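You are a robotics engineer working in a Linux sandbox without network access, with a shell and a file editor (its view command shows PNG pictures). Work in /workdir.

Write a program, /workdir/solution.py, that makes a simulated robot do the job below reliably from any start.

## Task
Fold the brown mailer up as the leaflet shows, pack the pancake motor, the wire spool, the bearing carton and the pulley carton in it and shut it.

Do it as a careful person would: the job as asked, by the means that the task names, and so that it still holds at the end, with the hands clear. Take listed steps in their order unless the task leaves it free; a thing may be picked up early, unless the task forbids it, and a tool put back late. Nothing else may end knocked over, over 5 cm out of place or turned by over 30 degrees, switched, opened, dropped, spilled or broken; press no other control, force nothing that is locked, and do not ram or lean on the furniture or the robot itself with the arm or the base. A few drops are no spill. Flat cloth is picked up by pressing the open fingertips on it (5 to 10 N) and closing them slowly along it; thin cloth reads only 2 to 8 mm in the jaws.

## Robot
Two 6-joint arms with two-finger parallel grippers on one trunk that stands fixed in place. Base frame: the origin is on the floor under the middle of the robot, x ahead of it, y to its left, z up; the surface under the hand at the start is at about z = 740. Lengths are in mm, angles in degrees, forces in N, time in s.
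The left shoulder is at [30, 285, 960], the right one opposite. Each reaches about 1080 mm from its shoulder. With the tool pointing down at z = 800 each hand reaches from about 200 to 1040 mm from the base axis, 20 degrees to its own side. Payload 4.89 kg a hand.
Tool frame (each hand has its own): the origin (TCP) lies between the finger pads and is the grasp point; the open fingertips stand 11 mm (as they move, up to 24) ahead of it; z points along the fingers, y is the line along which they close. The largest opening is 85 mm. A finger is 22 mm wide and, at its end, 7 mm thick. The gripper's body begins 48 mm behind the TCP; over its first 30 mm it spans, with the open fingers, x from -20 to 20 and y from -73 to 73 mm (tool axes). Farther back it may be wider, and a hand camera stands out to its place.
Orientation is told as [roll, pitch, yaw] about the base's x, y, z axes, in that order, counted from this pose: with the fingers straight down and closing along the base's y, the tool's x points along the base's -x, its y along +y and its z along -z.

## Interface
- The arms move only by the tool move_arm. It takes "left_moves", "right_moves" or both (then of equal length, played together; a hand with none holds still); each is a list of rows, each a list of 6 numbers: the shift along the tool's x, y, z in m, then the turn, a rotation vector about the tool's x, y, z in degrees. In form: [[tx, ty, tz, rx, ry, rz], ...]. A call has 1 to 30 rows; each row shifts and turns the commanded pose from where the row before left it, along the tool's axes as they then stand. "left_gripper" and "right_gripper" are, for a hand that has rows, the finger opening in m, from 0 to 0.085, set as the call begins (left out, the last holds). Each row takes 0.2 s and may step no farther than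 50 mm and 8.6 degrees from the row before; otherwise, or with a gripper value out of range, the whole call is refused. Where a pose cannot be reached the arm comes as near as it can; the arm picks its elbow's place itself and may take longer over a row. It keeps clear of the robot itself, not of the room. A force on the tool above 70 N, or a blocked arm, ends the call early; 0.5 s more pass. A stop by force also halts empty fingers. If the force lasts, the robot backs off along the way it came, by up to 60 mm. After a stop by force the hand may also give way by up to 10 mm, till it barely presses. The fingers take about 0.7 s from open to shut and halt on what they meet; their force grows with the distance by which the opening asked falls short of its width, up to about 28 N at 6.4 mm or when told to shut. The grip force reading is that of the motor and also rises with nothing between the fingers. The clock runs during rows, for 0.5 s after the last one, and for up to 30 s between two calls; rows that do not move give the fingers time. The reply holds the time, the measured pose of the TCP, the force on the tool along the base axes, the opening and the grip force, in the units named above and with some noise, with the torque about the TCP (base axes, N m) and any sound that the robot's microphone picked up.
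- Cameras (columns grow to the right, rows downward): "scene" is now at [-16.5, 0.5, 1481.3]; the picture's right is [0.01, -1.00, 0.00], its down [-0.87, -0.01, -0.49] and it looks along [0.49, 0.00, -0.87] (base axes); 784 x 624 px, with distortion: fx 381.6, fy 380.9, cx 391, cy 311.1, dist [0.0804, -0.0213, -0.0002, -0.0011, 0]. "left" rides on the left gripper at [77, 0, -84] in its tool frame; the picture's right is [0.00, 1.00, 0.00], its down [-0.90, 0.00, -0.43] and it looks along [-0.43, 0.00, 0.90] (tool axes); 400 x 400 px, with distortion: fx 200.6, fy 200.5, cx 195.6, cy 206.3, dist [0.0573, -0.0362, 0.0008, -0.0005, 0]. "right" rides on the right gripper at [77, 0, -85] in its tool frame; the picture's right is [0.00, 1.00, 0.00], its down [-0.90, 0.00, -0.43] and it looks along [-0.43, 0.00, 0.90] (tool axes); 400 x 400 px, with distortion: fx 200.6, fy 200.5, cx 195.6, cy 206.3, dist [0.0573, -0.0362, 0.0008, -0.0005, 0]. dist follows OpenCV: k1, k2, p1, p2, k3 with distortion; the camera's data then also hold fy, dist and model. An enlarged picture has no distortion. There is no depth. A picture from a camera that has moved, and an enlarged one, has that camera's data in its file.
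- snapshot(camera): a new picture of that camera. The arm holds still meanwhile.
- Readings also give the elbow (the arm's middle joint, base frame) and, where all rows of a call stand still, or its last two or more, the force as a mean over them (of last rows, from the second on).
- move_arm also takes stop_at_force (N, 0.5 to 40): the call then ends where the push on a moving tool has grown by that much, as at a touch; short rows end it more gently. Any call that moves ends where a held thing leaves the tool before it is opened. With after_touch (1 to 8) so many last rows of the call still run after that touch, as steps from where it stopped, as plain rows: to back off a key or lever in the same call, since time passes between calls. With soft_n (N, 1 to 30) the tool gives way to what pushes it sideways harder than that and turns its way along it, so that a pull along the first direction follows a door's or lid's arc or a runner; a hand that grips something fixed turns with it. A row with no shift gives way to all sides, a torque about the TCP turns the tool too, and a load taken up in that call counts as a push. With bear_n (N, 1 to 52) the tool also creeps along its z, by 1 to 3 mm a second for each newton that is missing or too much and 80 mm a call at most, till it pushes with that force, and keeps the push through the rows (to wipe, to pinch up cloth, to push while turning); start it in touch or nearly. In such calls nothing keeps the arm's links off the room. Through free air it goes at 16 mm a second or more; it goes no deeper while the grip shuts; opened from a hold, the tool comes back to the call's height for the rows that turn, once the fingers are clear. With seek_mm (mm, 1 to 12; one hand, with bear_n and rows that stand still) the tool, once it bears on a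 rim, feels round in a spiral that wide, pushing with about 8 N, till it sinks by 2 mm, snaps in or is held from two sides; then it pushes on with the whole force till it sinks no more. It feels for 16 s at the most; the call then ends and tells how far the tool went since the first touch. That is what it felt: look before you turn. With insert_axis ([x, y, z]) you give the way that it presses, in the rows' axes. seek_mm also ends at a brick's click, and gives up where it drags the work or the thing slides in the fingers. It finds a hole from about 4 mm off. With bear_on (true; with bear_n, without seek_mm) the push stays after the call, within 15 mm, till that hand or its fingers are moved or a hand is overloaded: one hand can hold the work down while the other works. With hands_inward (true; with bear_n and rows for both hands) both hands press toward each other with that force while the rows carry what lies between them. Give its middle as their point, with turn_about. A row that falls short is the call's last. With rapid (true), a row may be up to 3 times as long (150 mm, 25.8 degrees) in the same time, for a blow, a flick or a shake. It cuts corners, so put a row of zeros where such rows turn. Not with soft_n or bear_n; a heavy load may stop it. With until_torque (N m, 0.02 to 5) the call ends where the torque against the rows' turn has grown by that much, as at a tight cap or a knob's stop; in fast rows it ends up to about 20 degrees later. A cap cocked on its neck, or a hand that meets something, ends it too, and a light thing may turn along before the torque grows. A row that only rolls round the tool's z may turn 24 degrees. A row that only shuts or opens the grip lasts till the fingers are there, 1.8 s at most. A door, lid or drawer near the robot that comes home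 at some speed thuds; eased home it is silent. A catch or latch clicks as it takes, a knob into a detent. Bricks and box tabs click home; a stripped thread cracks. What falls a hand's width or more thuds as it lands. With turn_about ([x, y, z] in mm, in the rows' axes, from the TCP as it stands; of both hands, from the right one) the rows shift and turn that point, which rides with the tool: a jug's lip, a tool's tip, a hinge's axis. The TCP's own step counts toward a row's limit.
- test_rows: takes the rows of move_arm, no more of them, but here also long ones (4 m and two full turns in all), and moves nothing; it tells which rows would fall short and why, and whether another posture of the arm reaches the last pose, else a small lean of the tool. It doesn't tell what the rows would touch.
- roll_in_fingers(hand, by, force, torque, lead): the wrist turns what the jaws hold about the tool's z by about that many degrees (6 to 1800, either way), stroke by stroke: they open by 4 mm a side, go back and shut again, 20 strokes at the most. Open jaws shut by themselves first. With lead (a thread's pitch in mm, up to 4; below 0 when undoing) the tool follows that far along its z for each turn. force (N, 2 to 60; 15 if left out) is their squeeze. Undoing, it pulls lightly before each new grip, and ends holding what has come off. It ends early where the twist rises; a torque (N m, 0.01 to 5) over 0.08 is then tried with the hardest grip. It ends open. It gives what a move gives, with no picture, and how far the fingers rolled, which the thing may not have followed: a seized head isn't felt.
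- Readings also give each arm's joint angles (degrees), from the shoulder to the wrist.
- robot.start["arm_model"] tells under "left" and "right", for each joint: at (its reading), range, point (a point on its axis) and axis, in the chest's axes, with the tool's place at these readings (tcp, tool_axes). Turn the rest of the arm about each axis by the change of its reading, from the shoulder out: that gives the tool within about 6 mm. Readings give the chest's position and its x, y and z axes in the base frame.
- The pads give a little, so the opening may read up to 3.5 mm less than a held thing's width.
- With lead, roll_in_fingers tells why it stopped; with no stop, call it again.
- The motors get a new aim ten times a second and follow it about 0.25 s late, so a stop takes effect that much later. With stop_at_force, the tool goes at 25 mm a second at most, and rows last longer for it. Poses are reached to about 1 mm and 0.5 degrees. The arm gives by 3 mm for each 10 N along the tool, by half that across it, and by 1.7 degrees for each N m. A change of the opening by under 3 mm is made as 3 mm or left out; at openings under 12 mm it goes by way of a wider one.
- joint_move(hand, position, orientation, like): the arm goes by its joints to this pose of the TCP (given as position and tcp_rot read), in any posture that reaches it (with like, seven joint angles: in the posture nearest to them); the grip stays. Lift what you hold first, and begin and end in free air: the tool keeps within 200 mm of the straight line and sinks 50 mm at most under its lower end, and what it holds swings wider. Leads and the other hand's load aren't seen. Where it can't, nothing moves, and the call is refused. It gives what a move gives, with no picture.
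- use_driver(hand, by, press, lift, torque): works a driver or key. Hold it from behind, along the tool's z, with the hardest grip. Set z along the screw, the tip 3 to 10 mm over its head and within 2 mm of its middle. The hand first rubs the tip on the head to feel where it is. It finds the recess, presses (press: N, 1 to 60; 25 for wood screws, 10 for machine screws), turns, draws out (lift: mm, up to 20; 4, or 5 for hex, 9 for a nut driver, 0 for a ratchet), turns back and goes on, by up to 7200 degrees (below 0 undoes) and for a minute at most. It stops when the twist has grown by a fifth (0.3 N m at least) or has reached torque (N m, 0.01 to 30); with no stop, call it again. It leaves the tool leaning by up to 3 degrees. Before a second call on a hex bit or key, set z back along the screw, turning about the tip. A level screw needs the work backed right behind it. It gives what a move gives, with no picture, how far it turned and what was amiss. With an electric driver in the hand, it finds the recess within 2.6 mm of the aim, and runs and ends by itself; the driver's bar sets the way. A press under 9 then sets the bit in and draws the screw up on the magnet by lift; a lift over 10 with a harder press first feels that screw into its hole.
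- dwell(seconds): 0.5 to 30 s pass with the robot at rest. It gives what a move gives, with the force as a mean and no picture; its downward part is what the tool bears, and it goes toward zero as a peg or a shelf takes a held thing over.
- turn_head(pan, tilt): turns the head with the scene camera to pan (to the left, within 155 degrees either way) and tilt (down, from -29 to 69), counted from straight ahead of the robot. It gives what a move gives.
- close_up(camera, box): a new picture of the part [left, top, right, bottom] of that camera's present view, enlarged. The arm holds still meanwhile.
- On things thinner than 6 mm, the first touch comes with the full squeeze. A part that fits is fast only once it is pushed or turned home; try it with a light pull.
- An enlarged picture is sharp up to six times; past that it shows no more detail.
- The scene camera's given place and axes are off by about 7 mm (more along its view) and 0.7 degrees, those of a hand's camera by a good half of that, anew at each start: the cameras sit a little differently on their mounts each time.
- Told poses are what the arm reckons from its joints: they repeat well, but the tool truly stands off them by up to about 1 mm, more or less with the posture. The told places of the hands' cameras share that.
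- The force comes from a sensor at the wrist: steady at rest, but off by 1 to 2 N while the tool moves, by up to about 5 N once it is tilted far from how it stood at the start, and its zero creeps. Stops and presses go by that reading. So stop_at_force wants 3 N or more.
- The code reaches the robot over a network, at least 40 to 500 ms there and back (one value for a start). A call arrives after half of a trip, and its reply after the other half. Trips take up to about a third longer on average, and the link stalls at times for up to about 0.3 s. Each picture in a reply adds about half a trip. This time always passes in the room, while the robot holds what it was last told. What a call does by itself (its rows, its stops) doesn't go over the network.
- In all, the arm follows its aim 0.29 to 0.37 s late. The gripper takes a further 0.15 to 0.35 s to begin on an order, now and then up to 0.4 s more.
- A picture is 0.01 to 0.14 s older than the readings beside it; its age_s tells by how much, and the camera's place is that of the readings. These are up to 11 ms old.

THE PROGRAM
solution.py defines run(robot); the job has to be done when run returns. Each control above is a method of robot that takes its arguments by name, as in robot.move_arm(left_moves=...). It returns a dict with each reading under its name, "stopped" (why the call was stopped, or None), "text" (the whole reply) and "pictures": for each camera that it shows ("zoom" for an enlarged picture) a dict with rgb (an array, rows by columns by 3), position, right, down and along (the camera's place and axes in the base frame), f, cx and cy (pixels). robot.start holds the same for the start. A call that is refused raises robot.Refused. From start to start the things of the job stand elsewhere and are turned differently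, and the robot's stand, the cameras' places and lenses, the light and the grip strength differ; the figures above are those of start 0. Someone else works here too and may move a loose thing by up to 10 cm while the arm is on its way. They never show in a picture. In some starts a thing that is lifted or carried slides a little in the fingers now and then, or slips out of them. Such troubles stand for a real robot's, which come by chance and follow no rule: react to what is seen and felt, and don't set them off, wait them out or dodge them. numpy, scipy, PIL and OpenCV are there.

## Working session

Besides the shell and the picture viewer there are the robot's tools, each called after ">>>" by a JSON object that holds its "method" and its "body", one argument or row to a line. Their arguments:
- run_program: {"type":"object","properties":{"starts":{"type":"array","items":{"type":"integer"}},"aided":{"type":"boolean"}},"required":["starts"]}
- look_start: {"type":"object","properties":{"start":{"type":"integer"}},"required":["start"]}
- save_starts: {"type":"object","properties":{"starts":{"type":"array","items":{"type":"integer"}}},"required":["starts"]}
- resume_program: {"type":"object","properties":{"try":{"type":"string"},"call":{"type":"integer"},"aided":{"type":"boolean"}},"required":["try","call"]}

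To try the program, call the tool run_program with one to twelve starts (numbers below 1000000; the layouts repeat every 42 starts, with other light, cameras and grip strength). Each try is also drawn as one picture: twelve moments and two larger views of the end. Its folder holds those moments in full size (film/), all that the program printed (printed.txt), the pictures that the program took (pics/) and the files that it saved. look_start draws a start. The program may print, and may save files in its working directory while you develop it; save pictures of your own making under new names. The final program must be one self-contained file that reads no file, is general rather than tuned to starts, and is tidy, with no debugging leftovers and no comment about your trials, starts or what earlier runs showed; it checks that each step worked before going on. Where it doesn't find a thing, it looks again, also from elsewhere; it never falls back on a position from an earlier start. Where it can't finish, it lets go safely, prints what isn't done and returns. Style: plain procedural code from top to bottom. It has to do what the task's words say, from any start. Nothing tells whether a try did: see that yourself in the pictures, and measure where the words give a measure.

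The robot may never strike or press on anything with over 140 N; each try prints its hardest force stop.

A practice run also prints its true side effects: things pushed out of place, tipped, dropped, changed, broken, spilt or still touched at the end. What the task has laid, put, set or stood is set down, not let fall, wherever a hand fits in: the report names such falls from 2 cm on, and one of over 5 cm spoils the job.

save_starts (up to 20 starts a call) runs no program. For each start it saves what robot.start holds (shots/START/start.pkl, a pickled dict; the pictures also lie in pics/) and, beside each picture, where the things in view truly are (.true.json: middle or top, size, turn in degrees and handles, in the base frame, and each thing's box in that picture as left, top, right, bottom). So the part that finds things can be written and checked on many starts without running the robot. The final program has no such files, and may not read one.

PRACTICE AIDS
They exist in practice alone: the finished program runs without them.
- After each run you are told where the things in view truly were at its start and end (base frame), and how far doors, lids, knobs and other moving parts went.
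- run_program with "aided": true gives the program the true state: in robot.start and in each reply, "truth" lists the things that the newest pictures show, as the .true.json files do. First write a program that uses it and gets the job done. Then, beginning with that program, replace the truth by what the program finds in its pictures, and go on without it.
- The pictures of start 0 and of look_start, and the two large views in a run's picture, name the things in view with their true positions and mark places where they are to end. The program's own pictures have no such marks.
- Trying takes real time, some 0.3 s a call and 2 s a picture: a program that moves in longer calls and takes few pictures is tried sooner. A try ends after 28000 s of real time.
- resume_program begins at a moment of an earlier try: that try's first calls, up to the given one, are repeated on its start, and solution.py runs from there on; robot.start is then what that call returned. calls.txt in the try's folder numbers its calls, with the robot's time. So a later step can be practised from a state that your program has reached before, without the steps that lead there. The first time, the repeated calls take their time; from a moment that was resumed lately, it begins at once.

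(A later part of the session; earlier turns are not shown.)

```bash
cd /workdir && cat m2.py && cat dev.py
```

```text
# ---------------------------------------------------------------- folding

def hold(hand, point, cam, lean, newton=38, above=(0, 0, 100), top=3):
    """Press the mailer down with the shut fingers, after a last look at it."""
    def touch():
        return at((*point, top + bulge((0, 0, -1), cam, lean)), cam, lean)

    go({hand: moved(touch(), above)}, {hand: 0})
    if above[2] >= 70:
        look(hand)
    go({hand: [moved(touch(), above), moved(touch(), (0, 0, 6))]})
    idle = force(hand)
    c, s = cs(lean[1])
    give = -vec(*(cs(lean[0]) * s * c * .13), .3 * c * c + .17 * s * s)  # the arm's, per newton
    go({hand: moved(touch(), give * newton)}, step=5)
    for _ in range(2):
        lacking = newton - (force(hand) - idle)[2]
        if lacking > 5:
            shift(hand, give * lacking, step=5)


def lift(hand, crease, out, length, cam):
    """Raise a flat flap by rubbing a pad up its edge, then hook the fingertip under it.

    Gives the function that places this fingertip by the flap's angle and the distance from its crease.
    """
    def finger(angle, radius, behind=2, lower=0):
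        return at(arc(crease, out, angle, radius, behind) - (0, 0, lower), cam, (out, 4.5), pad(cam, out, 60))

    go({hand: finger(0, length + 8, -90)}, {hand: 60})
    look(hand)
    go({hand: [finger(0, length + 8, -70), finger(0, length + 8, -5)]})
    idle = force(hand)
    radius, angle = length - 3.5, 0
    go({hand: [finger(0, length + 3, 2.3), finger(0, radius)]}, step=3)
    while angle < 40:
        push = (force(hand) - idle) @ vec(*(cs(out) * cs(angle)[0]), cs(angle)[1])
        if angle and push < 2:
            break
        radius += np.clip((push - 12) / 3.5, -2, 2)
        angle += 10
        go({hand: [finger(angle - 5, radius), finger(angle, radius)]}, step=5)
    go({hand: [finger(angle, length + 6), finger(angle / 2, length + 10), finger(0, length + 8, 0)]}, step=20)
    go({hand: [finger(a, length - 3, 1.5, 9) for a in (12, 24, 36, 48, 60)] + [finger(70, length - 3, 1.5, 15)]}, step=9)
    return finger


def pinch(hand):
    go({}, {hand: 0}, wait=3)
    require(1.5 < gap(hand) < 8, 'the fingers missed the card')


def fold_front():
    def pusher(angle):
        upright = arc((50, -56.5), -90, angle, 58, 1.5) - (0, 0, 12)
        return at(upright if angle <= 90 else arc((50, -56.5), -90, angle, 46, 1.5), 0, (0, 6), flank(0, 90))

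    park(R)
    hold(L, (-25, 20), -180, (110, 25))
    if S['box']['front'] < 25:
        finger = lift(R, (35, -56.5), -90, 58, 0)
        go({R: [finger(45, 58, 1.5, 9), finger(20, 68, 1.5), finger(20, 68, 1.5, -50)]}, step=30)
    go({R: [moved(pusher(28), (0, -14, 50)), moved(pusher(28), (0, -14, 0))]}, {R: 0})
    go({R: [pusher(angle) for angle in np.linspace(28, 174, 13)]}, step=14)
    dwell(6)
    go({R: [pusher(angle) for angle in (150, 125, 100, 80)] + [moved(pusher(80), (0, -5, 60))]})
    shift(L, (0, 0, 100))
    park(L)
    expect({'front': 91}, 4)
    expect({'left front ear': -44, 'right front ear': -44}, 10)
    go({R: at((35, -56.5, 130), 0)}, {R: 40})
    look(R, {'front': (0, 100)})
    require(S['box']['front'] > 80, 'the front wall did not stay up')


def carry(goal):
    """Slide the mailer by its front wall to a place on the table."""
    go({R: at((35, -56.5, 130), 0)}, {R: 40})
    look(R)
    go({R: [at((35, -56.5, 90), 0), at((35, -56.5, 28), 0)]})
    pinch(R)
    shift(R, (0, 0, 2))
    go({R: [at((35, -56.5, w), 0, frame=goal) for w in (30, 28)]}, step=20)
    S['box'].update(zip(('x', 'y', 'yaw'), goal))
    go({}, {R: 40}, wait=2)
    go({R: at((35, -56.5, 130), 0)})
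    look(R)
    require(np.all(np.abs(np.subtract(box_frame(), goal)) < (15, 15, 6)), 'the mailer slid from the fingers')


def raise_lid():
    """Take the tuck flap and pull the lid and the back wall up by it."""
    def by_tuck(angle):
        return at(arc((-15, 56.5), 90, angle, 167.5 - 4.5 * min(1, angle / 25)) + (0, 0, 20), -180)

    hold(R, (30, 135), 0, (-50, 27))
    lift(L, (-15, 224), 90, 52, -180)
    go({L: at((-15, 224, 21.5), -180)}, {L: 0}, step=6, wait=2)
    pinch(L)
    shift(R, (0, 0, 50))
    go({R: at((10, 20, 80), -60, (-75, 20))})
    hold(R, (10, -10), -90, (-75, 18), above=(0, 0, 40))
    go({L: [by_tuck(angle) for angle in np.linspace(8, 89, 8)]}, step=15)
    dwell(4)
    held = gap(L) > 1.5
    go({L: [by_tuck(70), by_tuck(50)]}, step=25)
    go({}, {L: 60}, wait=2)
    shift(L, (0, 0, 45))
    require(held, 'the tuck flap slid from the fingers')


def fold_back():
    """Push the back wall far over from behind; the holding hand bends the lid back on the way."""
    def behind(v, w, lean):
        return at((-5, v, w), -180, (90, lean), flank(-180, -90))

    def pusher(angle):
        return behind(*arc((0, 56.5), 90, angle, 49, 1.5)[1:], 48)

    def presser(angle, lean):
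        return at(arc((-5, 56.5), 90, angle, 46, 1.5), -180, (90, lean))

    go({L: [behind(215, 195, 10), behind(205, 130, 30), behind(150, 55, 48), behind(112, 28, 48)]}, {L: 0})
    go({L: [pusher(angle) for angle in (*range(38, 111, 12), 120, 130, 140, 146)]}, step=12)
    dwell(3)
    go({R: [moved(S['cmd'][R], (3, -10, 40)), moved(S['cmd'][R], (40, -25, 90)), at((200, -20, 170), -60, (-30, 10))]}, step=20)
    go({L: [presser(150, 38), presser(160, 28), presser(172, 20)]}, step=6)
    dwell(6)
    go({L: [presser(150, 35), presser(130, 45), pusher(100), pusher(75), behind(150, 60, 45), behind(190, 110, 40)]}, step=25)
    go({L: at((-120, 170, 220), -150, (120, 25)), R: at((60, -70, 150), 0)}, {R: 40})
    S['box']['x'] -= 15
    expect({'back': 89}, 4)
    expect({'lid': -21, 'tuck': 5}, 5)
    expect({'left back ear': -32, 'right back ear': -32}, 10)
    look(R, {'back': (20, 100)})
    require(S['box']['back'] > 75, 'the back wall did not stay up')


def hold_base(hand):
    """Hold the base down inside the box, clear of the side on which the other hand works."""
    su = SIDE[hand]
    hold(hand, (45 * su, 0), -90 + 90 * su, (90 - 90 * su, 14), above=(0, 0, 120))


def sweep_ear(hand, sv):
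    su = SIDE[hand]

    def finger(angle, back=0):
        c, s = cs(angle)
        along, inward = vec(su * c, -sv * s, 0), vec(-su * s, -sv * c, 0)
        toward = su * (np.interp(angle, (-60, 20), (54, 45)) if sv > 0 else 30), sv * np.interp(angle, (0, 150), (4, -16))
        lean = np.degrees(np.arctan2(toward[1], toward[0])), np.hypot(*toward)
        crease = vec(su * 90, sv * 57.5, np.interp(angle, (0, 60), (14, 18)))
        return at(crease + 38 * along - (1.5 + bulge(inward, -90, lean)) * inward, -90, lean, (0, 0, 24 + back))

    go({hand: [finger(-62, 110 if sv < 0 else 70), finger(-62)]}, {hand: 0})
    go({hand: [finger(angle) for angle in np.linspace(-50, 155, 15)]}, step=14)
    dwell(5)
    go({hand: [finger(angle) for angle in (130, 105, 80, 65)] + [finger(65, 110)]}, step=25)


def fold_ears(hand):
    su, ears = SIDE[hand], [hand + ' back ear', hand + ' front ear']
    go({hand: at((220 * su, 105, 120), -100, (90 - 90 * su, 45)), OTHER[hand]: at((-60 * su, 0, 130), -90 - 90 * su, (90 + 90 * su, 10))})
    hold_base(OTHER[hand])
    sweep_ear(hand, 1)
    sweep_ear(hand, -1)
    expect(dict.fromkeys(ears, 88))
    go({hand: at((190 * su, 0, 120), -90)}, {hand: 50})
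    look(hand, dict.fromkeys(ears, (-48, 88)))
    require(min(S['box'][ear] for ear in ears) > 60, 'an ear did not stay in')


def side_pad(hand, point, lean, opening=50):
    """The pose with the outer finger's pad at a point (distance from the middle, ..., height) beside the box."""
    su = SIDE[hand]
    return at((su * point[0], 0, point[-1]), -90, (90 - 90 * su, lean), pad(-90, 90 - 90 * su, opening))


def raise_side(hand):
    """Lift a side flap's end, scoop the flap upright and start the crease at the top of its wall."""
    su, length = SIDE[hand], 120.2

    def flap(angle, radius, lean=4.5, behind=2):
        return side_pad(hand, arc((93.3, 0), 0, angle, radius, behind), lean)

    def end(angle, more=0):
        return side_pad(hand, arc((155, 0), 0, angle, radius - 61.7 + more, 2), 4.5 + angle / 3)

    def top(angle, distance, lean):
        return side_pad(hand, arc((93.3, 0), 0, angle, distance, 1.5) + (0, 0, 58), lean)

    go({hand: [flap(0, length + 8, behind=-70), flap(0, length + 8, behind=-5)]}, {hand: 50})
    idle, radius = force(hand), length - 3
    go({hand: [flap(0, length + 3, behind=2.3), flap(0, radius)]}, step=3)
    for _ in range(3):
        excess = (force(hand) - idle)[0] * su - 9
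        if abs(excess) > 2:
            radius += np.clip(excess / 3.5, -2.5, 2.5)
            go({hand: flap(0, radius)}, step=3)
    go({hand: [end(angle, -angle / 30) for angle in range(7, 43, 7)]}, step=5, wait=5)
    go({hand: [end(36, 3), end(28, 10), flap(3, length + 10, 15), flap(0, length + 8, 20, -1.5)]}, step=15)
    go({hand: [flap(0, radius, 24, -2), flap(5, radius - 2, 36), flap(12, radius - 5, 48)]}, step=6)
    go({hand: [flap(20, radius - 8, 52), flap(30, radius - 16, 52)]}, step=8)
    go({hand: [flap(45, 92, 50), flap(65, 84, 45), flap(80, 82, 45), flap(93, 82, 45)]}, step=12)
    go({hand: [top(110, 25, 40), top(130, 26, 30), top(150, 27, 15), top(170, 29, 2)]}, step=7)
    dwell(3)
    go({hand: [top(150, 28, 10), top(120, 32, 20), flap(75, 92, 30), flap(60, 100, 35), side_pad(hand, (175, 125), 45)]}, step=20)
    expect({hand + ' outer': 52, hand + ' top': 30, hand + ' inner': 10}, 6)
    look(hand, {hand + ' outer': (0, 80)})
    require(S['box'][hand + ' outer'] > 35, 'the side flap did not come up')


def roll_side(hand):
    """Roll the inner wall over the ears between the two fingers, then press its tabs into their slots."""
    su, walls = SIDE[hand], (hand + ' outer', hand + ' top', hand + ' inner')

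    def fingers(u, w, lean, opening=40):
        return side_pad(hand, (u, w), lean, opening)

    S['clicks'] = 0
    go({hand: [fingers(190, 80, 55), fingers(175, 45, 60)]}, {hand: 40})
    go({hand: [fingers(130, 45, 60), fingers(110, 45, 60), fingers(95, 45, 58)]}, step=12)
    go({hand: [fingers(94, 44, 25), fingers(94, 40, 10), fingers(94.5, 30, 0)]}, step=6)
    go({hand: fingers(94.5, 16, 0, 27)}, {hand: 27}, step=6)
    go({hand: [fingers(94.8, 18, 0, 20), fingers(94.8, 20, 0, 14), fingers(94.8, 22, 0, 9), fingers(94.8, 24, 0, 9)]}, {hand: 0}, step=6, wait=2)
    require(gap(hand) < 12, 'the inner wall jammed')
    go({}, {hand: 30}, wait=1)
    go({hand: at((su * 88, 0, 85), -90)})
    go({hand: at((su * 88, 0, 70), -90)}, {hand: 0}, wait=2)
    go({hand: at((su * 88, 0, 49), -90)}, step=4, wait=3)
    go({hand: [at((su * 88, 0, 100), -90), at((su * 130, 0, 140), -90)]})
    expect(dict(zip(walls, (89.5, 93, 87))))
    look(hand, {hand + ' outer': (30, 90)})
    require(S['clicks'] and S['box'][walls[0]] > 80, 'the tabs did not click in')


def change_sides(holder):
    shift(OTHER[holder], (10 * SIDE[OTHER[holder]], 0, 120))
    su = SIDE[holder]
    go({OTHER[holder]: at((-215 * su, 0, 110), -90), holder: at((55 * su, 0, 125), -90 + 90 * su, (90 - 90 * su, 10))})
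    hold_base(holder)


# ---------------------------------------------------------------- packing

# name: size, size of the bright top, place in the box, camera's side, width across the fingers, height of the tips, lean
ITEMS = {
    'wire spool': ((44, 44, 18), (44, 44), (2, 24), -90, 44, 6, 16),
    'bearing carton': ((46, 30, 18), (38, 24), (2, -21), -90, 46, 6, 0),
    'pancake motor': ((42, 42, 30), (42, 42), (-49, 0), 0, 42, 11, 0),
    'pulley carton': ((42, 28, 20), (35, 22), (50, 0), 0, 28, 7, 0),
}


def pack(name):
    _, _, place, cam, width, depth, lean = ITEMS[name]

    def grasp(point, frame=None):
        return at(point, cam, (-90, lean), (0, 0, tip(width)), frame=frame)

    go({R: (380, -170, 930, -180, 0, 0)}, {R: 85})
    frame, floor = find_item(name)
    go({R: grasp((0, 0, floor + 70), frame)}, {R: width + 24})
    frame, floor = find_item(name)
    go({R: [grasp((0, 0, floor + 55), frame), grasp((0, 0, floor + depth), frame)]}, step=25)
    go({}, {R: width - 8}, wait=2)
    require(abs(gap(R) - width) < 5, 'the fingers missed the ' + name)
    go({R: grasp((0, 0, 90), frame)})
    look(L)
    go({R: [grasp((190, -20, 95)), grasp((*place, 85))]})
    require(abs(gap(R) - width) < 5, f'the {name} slid from the fingers')
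    picture(R)
    go({R: grasp((*place, 12 + depth))}, step=20)
    go({R: grasp((*place, 2.5 + depth))}, step=4)
    go({}, {R: width + 5}, wait=2)
    go({R: grasp((*place, 110))}, step=25)
    picture(R)
    go({R: grasp((190, -20, 120))})


def ready_to_pack():
    shift(R, (10, 0, 120))
    go({L: at((-200, -30, 150), -180, (180, 20)), R: at((200, -20, 150), -60)}, {L: 85})
    expect({'front': 89, 'back': 89})


# ---------------------------------------------------------------- shutting

def on_tuck(hand, opening, bend, distance):
    """The pose that has the tuck flap between the fingers, so far from its crease."""
    su, tilt = SIDE[hand], 90 - opening + bend
    point = on_lid(-45 * su, 109.5, 0, opening) + distance * vec(0, -cs(tilt)[1], cs(tilt)[0])
    return at(point, -90 + 90 * su, (90 - 90 * su, 22), tilt=tilt)


def hold_lid(hand):
    def over(distance):
        return on_tuck(hand, 180 - S['box']['back'] - S['box']['lid'], S['box']['tuck'], distance)

    go({hand: [over(110), over(75)]}, {hand: 70})
    look(hand)
    go({hand: [over(70), over(14)]}, step=25)
    pinch(hand)
    go({hand: on_tuck(hand, 107, 2, 10)}, step=3)


def fold_wing(hand):
    su, holder = SIDE[hand], OTHER[hand]
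    lean = 90 - 90 * su, 68

    def finger(angle, back=0):
        c, s = cs(angle)
        along, inward = (on_lid(u, 0, n, 107) - on_lid(0, 0, 0, 107) for u, n in ((su * c, s), (-su * s, c)))
        point = on_lid(su * 82, 60, 0, 107) + 36 * along - (1.5 + bulge(inward, -90, lean, -17)) * inward
        return at(point, -90, lean, (0, 0, 24 + back), -17)

    go({holder: at((-150 * su, 90, 310), -90 - 90 * su, (90 + 90 * su, 22))})
    go({hand: at((250 * su, 90, 200), -90, (lean[0], 55))})
    hold_lid(holder)
    go({hand: [finger(-20, 90), finger(-20)]}, {hand: 0})
    go({hand: [finger(angle) for angle in np.linspace(-8, 166, 15)]}, step=12)
    dwell(6)
    go({hand: [finger(angle) for angle in (140, 115, 90, 75)] + [finger(75, 90)]}, step=25)
    expect({hand + ' wing': 99})
    look(hand, {hand + ' wing': (0, 100)})
    if hand == L:
        go({}, {holder: 60}, wait=2)
        go({holder: [on_tuck(holder, 111, 5, 110), at((150, 100, 300), 0, (0, 22))]})
    require(S['box'][hand + ' wing'] > 60, 'the wing did not stay in')


def fold_tuck():
    hold(R, (97.8, -15), 0, (0, 26), 28, (30, 0, 70), 54)
    go({L: [on_tuck(L, *angles, 14) for angles in ((112, 10), (122, 30), (130, 55), (134, 80), (134, 100), (134, 116))]}, step=12)
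    dwell(5)
    held = gap(L) > 1.5
    go({L: [on_tuck(L, 128, 90, 14), on_tuck(L, 118, 64, 14)]}, step=15)
    go({}, {L: 30}, wait=2)
    go({L: on_tuck(L, 118, 64, 85)})
    expect({'lid': -24, 'tuck': 64}, 5)
    require(held, 'the tuck flap slid from the fingers')


def lower_lid():
    def finger(opening):
        return at(on_lid(0, 92, -1.5, opening), -180, (90, np.interp(opening, (40, 120), (0, 30))), flank(-180, -90))

    go({L: [at((-30, 20, 290), -180, (180, 15)), at((-20, 150, 230), -180, (120, 15))]}, {L: 0})
    go({L: [finger(opening) for opening in (127, 115, 100, 88, 80)]}, step=20)
    go({L: [finger(opening) for opening in (72, 64, 56)]}, step=8)
    go({L: [finger(opening) for opening in (48, 40, 30, 22)]}, step=15)
    dwell(4)
    go({L: [finger(35), finger(50), finger(65), moved(finger(65), (0, 15, 50))]}, step=25)
    expect({'lid': 35}, 6)
    look(L, {'lid': (-24, 80)})
    require(S['box']['lid'] > 15, 'the lid did not stay down')


def tuck_in():
    """With one fingertip on the lid and one on the tuck flap, steer the flap in behind the front wall; press it home."""
    def astride(opening, bend, back=0):
        tilt = 90 - opening + bend
        c, s = cs(tilt)
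        point = on_lid(0, 109.5, 0, opening) + 30 * vec(0, -s, c) + 1.5 * vec(0, c, s)
        return at(point, -180, spot=pad(-180, -90, 52, back), tilt=np.degrees(np.arcsin(30 * cs(bend)[1] / 52)) - opening)

    go({L: astride(55, 60, 45)}, {L: 52}, wait=1)
    go({L: [astride(*angles) for angles in ((55, 60), (46, 62), (40, 70), (38, 85), (36, 100), (35, 118), (32, 120),
                                            (26, 118), (20, 114), (15, 108))]}, step=7)
    go({L: [at((0, v, w), -180, spot=pad(-180, 90, 52)) for v, w in ((-12, 74), (-20, 66), (-22, 58))]}, step=5)
    go({L: at((0, -40, 95), -180)})
    go({}, {L: 0}, wait=2)
    go({L: at((0, -40, 54), -180)}, step=5)
    dwell(6)
    go({L: at((-20, -60, 150), -180)}, {L: 60})
    expect({'lid': 90, 'tuck': 88}, 2)
    look(L, {'lid': (20, 92), 'tuck': (50, 90)})
    require(S['box']['lid'] > 84 and S['box']['tuck'] > 78, 'the lid did not stay shut')


def swap():
    shift(R, (0, 0, 120))


STEPS = [
    ('find', find_mailer), ('front', fold_front), ('near', lambda: carry(NEAR)), ('raise', raise_lid), ('back', fold_back),
    ('far', lambda: carry(FAR)), ('earsL', lambda: fold_ears(L)), ('swap', swap), ('earsR', lambda: fold_ears(R)),
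    ('sideR', lambda: raise_side(R)), ('rollR', lambda: roll_side(R)), ('change', lambda: change_sides(R)),
    ('sideL', lambda: raise_side(L)), ('rollL', lambda: roll_side(L)), ('ready', ready_to_pack),
    *[(name.split()[1][:3] + name[0], lambda name=name: pack(name)) for name in ITEMS],
    ('wingL', lambda: fold_wing(L)), ('wingR', lambda: fold_wing(R)), ('tuck', fold_tuck), ('lid', lower_lid), ('shut', tuck_in),
    ('end', let_go),
]


def begin(robot):
    S.update(robot=robot, reply=robot.start, clicks=0, tint={}, fix={camera: np.zeros(6) for camera in ('scene', *HANDS)},
             box={'x': 350, 'y': 150, 'yaw': -90, **dict.fromkeys(PANELS, 0)}, spread={'x': 10, 'y': 10, 'yaw': 4})
    S['cmd'] = {hand: measured(hand, -180) for hand in HANDS}

# ---- dev layer
import pickle, traceback
np.set_printoptions(suppress=True, precision=1, linewidth=200)
SHORT={'front wall':'front','back wall':'back','tuck flap':'tuck'}
def tname(n):
    n=n.replace('brown mailer ',''); n=SHORT.get(n,n)
    return n.replace('lid wing','wing').replace('outer wall','outer').replace('wall top','top').replace('inner wall','inner')
def ab(n): return ''.join(w[0] for w in n.split()).upper() if ' ' in n else n
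class Spy:
    def __init__(s,r): s.r=r; s.start=r.start; s.Refused=r.Refused; s.truth=[]; s.log=open('moves.txt','w'); s.pics=[]
    def __getattr__(s,name):
        def f(**k):
            r=getattr(s.r,name)(**k); s.truth=r.get('truth',s.truth)
            if 'left_position' in r:
                S['reply']=r; t=f"{r['time_s']:.1f} {S.get('step')} {name[:4]}"
                for h in HANDS:
                    p=measured(h,0); t+=f" |{h[0]}{local(p[:3]+attitude(p)[:,2]*tip(r[h+'_opening']))} F{force(h)} o{gap(h):.1f}"
                ex=[l[:150] for l in r['text'].split('\n') if l.startswith(('stopped','heard')) or 'reach' in l]
                print(t,' '.join(f"{ab(tname(x['name']))}={x['now']:.0f}" for x in s.truth if abs(x.get('now',0))>1.5),ex or '',file=s.log,flush=True)
                if ex: LOG('  !!',r['time_s'],ex)
            else: s.pics.append(r['text'][-120:])
            return r
        return f
OUT=open('log.txt','w')
def LOG(*a): print(*a,file=OUT,flush=True)
LOOKS=[]
_match=match
def match(view,doubts):
    prior=dict(S['box']); q,box=_match(view,doubts); T={tname(t['name']):t for t in S['robot'].truth}; m=T.get('brown mailer')
    s=f"  look#{len(S['robot'].pics)} q{q:.2f} d{vec(*[box[k]-prior[k] for k in ('x','y','yaw')])}"
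    if m: s+=f" err{vec(box['x'],box['y'],box['yaw'])-(*m['centre'][:2],m['yaw'])}"
    for n in PANELS:
        if S['spread'].get(n) or n in (doubts or ()): s+=f" {ab(n)}={box[n]:.0f}"+(f"/{T[n]['now']:.0f}" if n in T else '')
    LOG(s); LOOKS.append(dict(n=len(S['robot'].pics),step=S.get('step'),prior=prior,spread=dict(S['spread']),doubts=doubts,fix=dict(S['fix']),truth=T,box=box,q=q)); pickle.dump(LOOKS,open('looks.pkl','wb'))
    return q,box
_require=require
def require(c,t):
    if not c: LOG('  FAIL',t)
    if not c and not (LENIENT and any(w in t for w in LENIENT)): _require(c,t)
def mark(name):
    pickle.dump((S['reply']['time_s'],{k:v for k,v in S.items() if k not in ('robot','reply')}),open(f'mark_{name}.pkl','wb'))
LENIENT=('did not stay','did not come')
if 'find_item' not in globals():
  def find_item(name):
    picture(R); t=[t for t in S['robot'].truth if t['name']==name][0]
    return (*t['centre'][:2],t['yaw']),9
def run(robot):
    begin(Spy(robot)); i=0
    if RESUME: S.update(pickle.loads(RESUME[1])[1]); i=[n for n,f in STEPS].index(RESUME[0])
    try:
        for n,f in STEPS[i:]:
            S['step']=n; mark(n); LOG('==',n,round(S['reply']['time_s'])); f()
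            if n=='find': LOG('  fix',S['fix'][L],S['fix'][R])
            if n==globals().get('UNTIL'): break
    except RuntimeError as e: print('FAILED in',n,e); picture('scene')
```

```bash
cd /workdir && cat mk.py && cat vt.py && cat mock.py
```

```text
#!/usr/bin/env python3
"""mk.py file.py [run mark] : builds solution.py; with run+mark prints the resume call"""
import sys,glob,pickle,re
src=''.join(open('/workdir/'+f).read()+'\n' for f in sys.argv[1].split(','))
res='RESUME = None\n'
if len(sys.argv)>2:
    d=glob.glob(f'/workdir/runs/'+(sys.argv[2] if '_' in sys.argv[2] else f'{int(sys.argv[2]):03d}_*'))[0]
    b=open(f'{d}/mark_{sys.argv[3]}.pkl','rb').read();t=pickle.loads(b)[0]
    L=[l.split() for l in open(d+'/calls.txt') if l[0].isdigit()]
    c=min((l for l in L if l[3] in ('move_arm','dwell')),key=lambda l:abs(float(l[1])-t))
    print('resume',d.split('/')[-1],'call',c[0],'t',t,c[1])
    res=f'RESUME = ({sys.argv[3]!r}, {b!r})\n'
open('/workdir/solution.py','w').write(res+src)
import json,glob,time,sys,pickle
exec(open('/workdir/m1.py').read()); exec(open('/workdir/m2.py').read())
np.set_printoptions(suppress=True, precision=1, linewidth=200)
from PIL import Image
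def reset(): S.update(tint={}, fix={c: np.zeros(6) for c in ('scene', *HANDS)})
reset()
def load(f):
    p={k:(np.array(v) if isinstance(v,list) else v) for k,v in json.load(open(f[:-4]+'.json')).items()}; p['rgb']=np.array(Image.open(f).convert('RGB'))
    c=f[:-4].split('_')[-1]; return analysed(p,c)
def pics(run): return [f for f in sorted(glob.glob(f'/workdir/runs/{run}/pics/*.png')) if '/000_' not in f]
def looks(run): return {l['n']:l for l in pickle.load(open(f'/workdir/runs/{run}/looks.pkl','rb'))}
def replay(run,n):
    l=looks(run)[n]; S.update(fix=l['fix'],box=dict(l['prior']),spread=l['spread']); return load(pics(run)[n-1]),l
def overlay(v,state,k=2,reach=2.5):
    im=cv2.resize(v['rgb'],None,fx=k,fy=k,interpolation=cv2.INTER_CUBIC)
    b=cv2.resize(silhouette(v,state),None,fx=k,fy=k,interpolation=cv2.INTER_NEAREST)
    im[(cv2.dilate(b,np.ones((3,3),np.uint8))>b)]=(0,0,255)
    pts,ow,edge,n,_=outline_matches(v,state,reach)
    for p in edge: cv2.circle(im,tuple(np.round((p+.5)*k-.5).astype(int).tolist()),1,(255,0,0),-1)
    return im
def sheet(ims,cols,f='/workdir/tmp/s.png',w=None):
    h,w=(w,w) if w else ims[0].shape[:2]; W=np.zeros((h*((len(ims)+cols-1)//cols),w*cols,3),np.uint8)
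    for i,m in enumerate(ims): W[i//cols*h:i//cols*h+h,i%cols*w:i%cols*w+w]=cv2.resize(m,(w,h),interpolation=cv2.INTER_AREA)
    Image.fromarray(W).save(f)
"""Kinematic stand-in: checks joint limits, reach and arm-arm clearance of solution.py"""
import numpy as np,pickle,sys,json,os
from scipy.spatial.transform import Rotation as Rot
IDX=[0,1,3,4,5,6]
class Arm:
    def __init__(s,m):
        s.q0=np.array(m['at'])[IDX];s.rng=np.array(m['range'])[IDX];s.P=np.array(m['point'])[IDX]+[0,0,960];s.A=np.array(m['axis'])[IDX];s.A/=np.linalg.norm(s.A,axis=1)[:,None]
        s.t=np.array(m['tcp'])+[0,0,960];s.R=Rot.from_matrix(np.array(m['tool_axes']).T).as_matrix();s.q=s.q0.copy()
    def fk(s,q):
        R=np.eye(3);t=np.zeros(3);P=[];A=[]
        for i in range(6):
            P.append(R@s.P[i]+t);A.append(R@s.A[i])
            Q=Rot.from_rotvec(s.A[i]*np.radians(q[i]-s.q0[i])).as_matrix();t=t+R@(s.P[i]-Q@s.P[i]);R=R@Q
        return R@s.t+t,R@s.R,np.array(P),np.array(A)
    def ik(s,p,R):
        for k in range(25):
            t,Q,P,A=s.fk(s.q);e=np.r_[p-t,200*Rot.from_matrix(R@Q.T).as_rotvec()]
            if np.linalg.norm(e)<.2:break
            J=np.r_[np.cross(A,t-P).T,200*A.T];s.q=s.q+np.degrees(J.T@np.linalg.solve(J@J.T+25*np.eye(6),e))
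        return np.linalg.norm(e)
    def spheres(s,o):
        t,R,P,A=s.fk(s.q);out=[]
        def cap(a,b,r,n):
            for k in np.linspace(0,1,max(2,int(np.linalg.norm(b-a)/r*1.5))):out.append((*(a+(b-a)*k),r,n))
        cap(P[1],P[2]+A[1]*((P[1]-P[2])@A[1]),60,0);cap(P[2],P[3],48,1)
        d=(P[4]-P[3])/np.linalg.norm(P[4]-P[3]);cap(P[3]-d*20,P[4],45,2)
        w=P[5]-R[:,2]*100;d=(w-P[4])/100;cap(P[4]-d*20,w,45,3);cap(w-R[:,2]*20,t-R[:,2]*100,42,4)
        cap(t+R@[77,-5,-95],t+R@[77,5,-95],28,5)
        tp=np.sqrt(57.5**2-(o/2-5.7)**2)-33.2
        for g in(-1,1):
            for x in(-5,5):cap(t+R@[x,g*(o/2+5),tp-6],t+R@[x,g*(o/2+7),tp-40],7,6)
            cap(t+R@[0,g*(o/2+20),tp-50],t+R@[0,g*(50+o/8),-64-o/10+o/3.5],15,6);cap(t+R@[0,g*(o/2+7),tp-48],t+R@[0,g*15,-80],19,6)
        return np.array(out)
NAMES=['upper','fore','w1','w2','body','cam','finger']
class Robot:
    class Refused(Exception):pass
    def __init__(s,n=0):
        s.start=pickle.load(open(f'/workdir/shots/{n}/start.pkl','rb'));s.start['truth']=json.load(open(f'/workdir/shots/{n}/pics/000_scene.true.json'))['things']
        s.arm={h:Arm(s.start['arm_model'][h]) for h in('left','right')};s.cmd={h:a.fk(a.q)[:2] for h,a in s.arm.items()};s.o={'left':85,'right':85};s.t=0;s.n=0;s.check=None
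    def reply(s):
        r={'stopped':None,'text':'time_s','time_s':s.t,'pictures':s.start['pictures'],'truth':[]}
        for h,a in s.arm.items():
            p,R=s.cmd[h];r[h+'_position']=list(p);r[h+'_tcp_rot']=list(Rot.from_matrix(R@np.diag([-1,1,-1])).as_euler('xyz',degrees=True));r[h+'_contact_force']=[0,0,0];r[h+'_torque']=[0,0,0];r[h+'_opening']=s.o[h];r[h+'_grasp_force']=0
            r[h+'_joint angles']=list(np.insert(a.q,2,0))
        return r
    def move_arm(s,**k):
        s.n+=1;bad={};n=len(k.get('left_moves') or k['right_moves']);kw=k;rows=n
        for h in s.arm:
            if h+'_gripper' in k:s.o[h]=k[h+'_gripper']*1000
        near=(1e9,)
        for i in range(n):
            for h,a in s.arm.items():
                if h+'_moves' not in k:continue
                w=np.array(k[h+'_moves'][i]);p,R=s.cmd[h]
                assert np.linalg.norm(w[:3])<=.05 and np.linalg.norm(w[3:])<=8.6,w
                s.cmd[h]=p+R@w[:3]*1000,R@Rot.from_rotvec(w[3:],degrees=True).as_matrix()
                q=a.q.copy();e=a.ik(*s.cmd[h])
                if e>1:bad[h+' reach']=round(e)
                if np.abs(a.q-q).max()>25:bad[h+' fast']=round(np.abs(a.q-q).max())
                for j in range(6):
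                    if not a.rng[j,0]+4<a.q[j]<a.rng[j,1]-4:bad[f'{h} j{j}']=round(a.q[j])
                if not 15<abs(a.q[4])<165:bad[h+' wrist singular']=round(a.q[4])
            L,Q=(s.arm[h].spheres(s.o[h]) for h in('left','right'))
            D=np.linalg.norm(L[:,None,:3]-Q[None,:,:3],axis=2)-L[:,None,3]-Q[None,:,3];a,b=np.unravel_index(D.argmin(),D.shape)
            near=min(near,(round(D.min()),NAMES[int(L[a,4])],NAMES[int(Q[b,4])],i))
            for h,Z in(('left',L),('right',Q)):
                z=Z[Z[:,4]<6];m=(z[:,2]-z[:,3]-740).min()
                if m<10:bad[h+' table']=round(m)
                z=Z[Z[:,4]>0];m=(np.hypot(z[:,0],z[:,1])-z[:,3]-45).min()
                if m<15:bad[h+' trunk']=round(m)
                a=Z[Z[:,4]==0];b=Z[Z[:,4]>=3];m=(np.linalg.norm(a[:,None,:3]-b[None,:,:3],axis=2)-a[:,None,3]-b[None,:,3]).min()
                if m<15:bad[h+' self']=round(m)
                lf=[t for t in s.start['truth'] if t['name']=='mailer leaflet'][0]; c,n=np.array(lf['centre'][:2]),np.radians(lf['yaw']+90)
                a=(Z[:,:2]-c)@[np.cos(n),np.sin(n)]; b=(Z[:,:2]-c)@[-np.sin(n),np.cos(n)]; kk=(Z[:,2]-Z[:,3]<1005)&(abs(b)<215+Z[:,3])
                if kk.any():
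                    m=(((-108+(np.minimum(Z[:,2],1005)-740)*.45-a)*.91-Z[:,3])[kk]).min()
                    if m<10:bad[h+' leaflet']=round(m)
                if h+'_moves' in kw and G:
                    fast=np.linalg.norm(kw[h+'_moves'][i][:3])>.026
                    if i==0:s.cloud=G['placed'](G['S']['box'],CLOUD[0],CLOUD[1])
                    if i==0 or not hasattr(s,'cloud'):s.cloud=G['placed'](G['S']['box'],CLOUD[0],CLOUD[1])
                    z=Z[(Z[:,4]>1)&((Z[:,4]<6)|fast)];D2=np.linalg.norm(z[:,None,:3]-s.cloud[None],axis=2)-z[:,3:4];a,b=np.unravel_index(D2.argmin(),D2.shape)
                    key=f"{h} {NAMES[int(z[a,4])]}~{list(G['PANELS'])[CLOUD[1][b]]}"
                    if D2.min()<2:bad[key]=min(bad.get(key,9),round(D2.min()))
        if near[0]<20:bad['arms']=near
        s.t+=rows*.2+.8
        if os.environ.get('Q'):print('  q',s.n,*[np.round(a.q) for a in s.arm.values()],near)
        if bad:print('   MOCK',G['S'].get('step'),[f.lineno for f in inspect.stack() if f.filename=='solution.py' and f.function not in ('go','shift','f')][0],bad)
        return s.reply()
    def dwell(s,seconds):s.t+=seconds;return s.reply()
    def snapshot(s,camera):
        p=dict(s.start['pictures'][camera]); s.t+=.3
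        if camera!='scene':
            t,R=s.cmd[camera]; p.update(position=t+R@[77,0,-84],right=R[:,1],down=R@[-.903,0,-.43],along=R@[-.43,0,.903],mat=np.zeros((400,400),bool))
            m=G['silhouette'](p,G['S']['box']); p['rgb']=np.where(m[...,None],[150,128,100],[120,150,138]).astype(np.uint8); del p['mat']
        return {'text':'','pictures':{camera:p},'truth':s.start['truth']}
G={}
import inspect
if __name__=='__main__':
    src=open('/workdir/solution.py').read();os.chdir('/workdir/tmp');g=G;exec(compile(src,'solution.py','exec'),g);g['RESUME']=None
    P,O=g['POINTS'],g['OWNERS'];mid=np.array([P[O==n].mean(0) for n in range(O.max()+1)])[O];CLOUD=np.r_[P[::2],(P+(mid-P)*.35)[::3],(P+(mid-P)*.7)[::5]],np.r_[O[::2],O[::3],O[::5]]
    lines=src.split('\n')
    def force(h):
        f=inspect.currentframe().f_back;l=lines[f.f_lineno-1];v=f.f_locals;n=f.f_code.co_name
        if l.strip().startswith('idle'):return np.zeros(3)
        if n=='hold':return np.array([0,0,v['newton']])
        if n=='lift':return 12*np.r_[g['cs'](v['out'])*g['cs'](v['angle'])[0],g['cs'](v['angle'])[1]]
        if n=='raise_side':return np.array([9*v['su'],0,0])
        return np.zeros(3)
    g['force']=force;g['require']=lambda *a:0
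    if not os.environ.get('V'):g['match']=lambda v,d:(1,g['S']['box'])
    def fi(name,*a,**k):
        t=[t for t in r.start['truth'] if t['name']==name][0];return (*t['centre'][:2],t['yaw']),9
    g['find_item']=fi
    r=Robot(int(sys.argv[1]) if len(sys.argv)>1 else 0);g['run'](r);print('total time',round(r.t),'calls',r.n)
```

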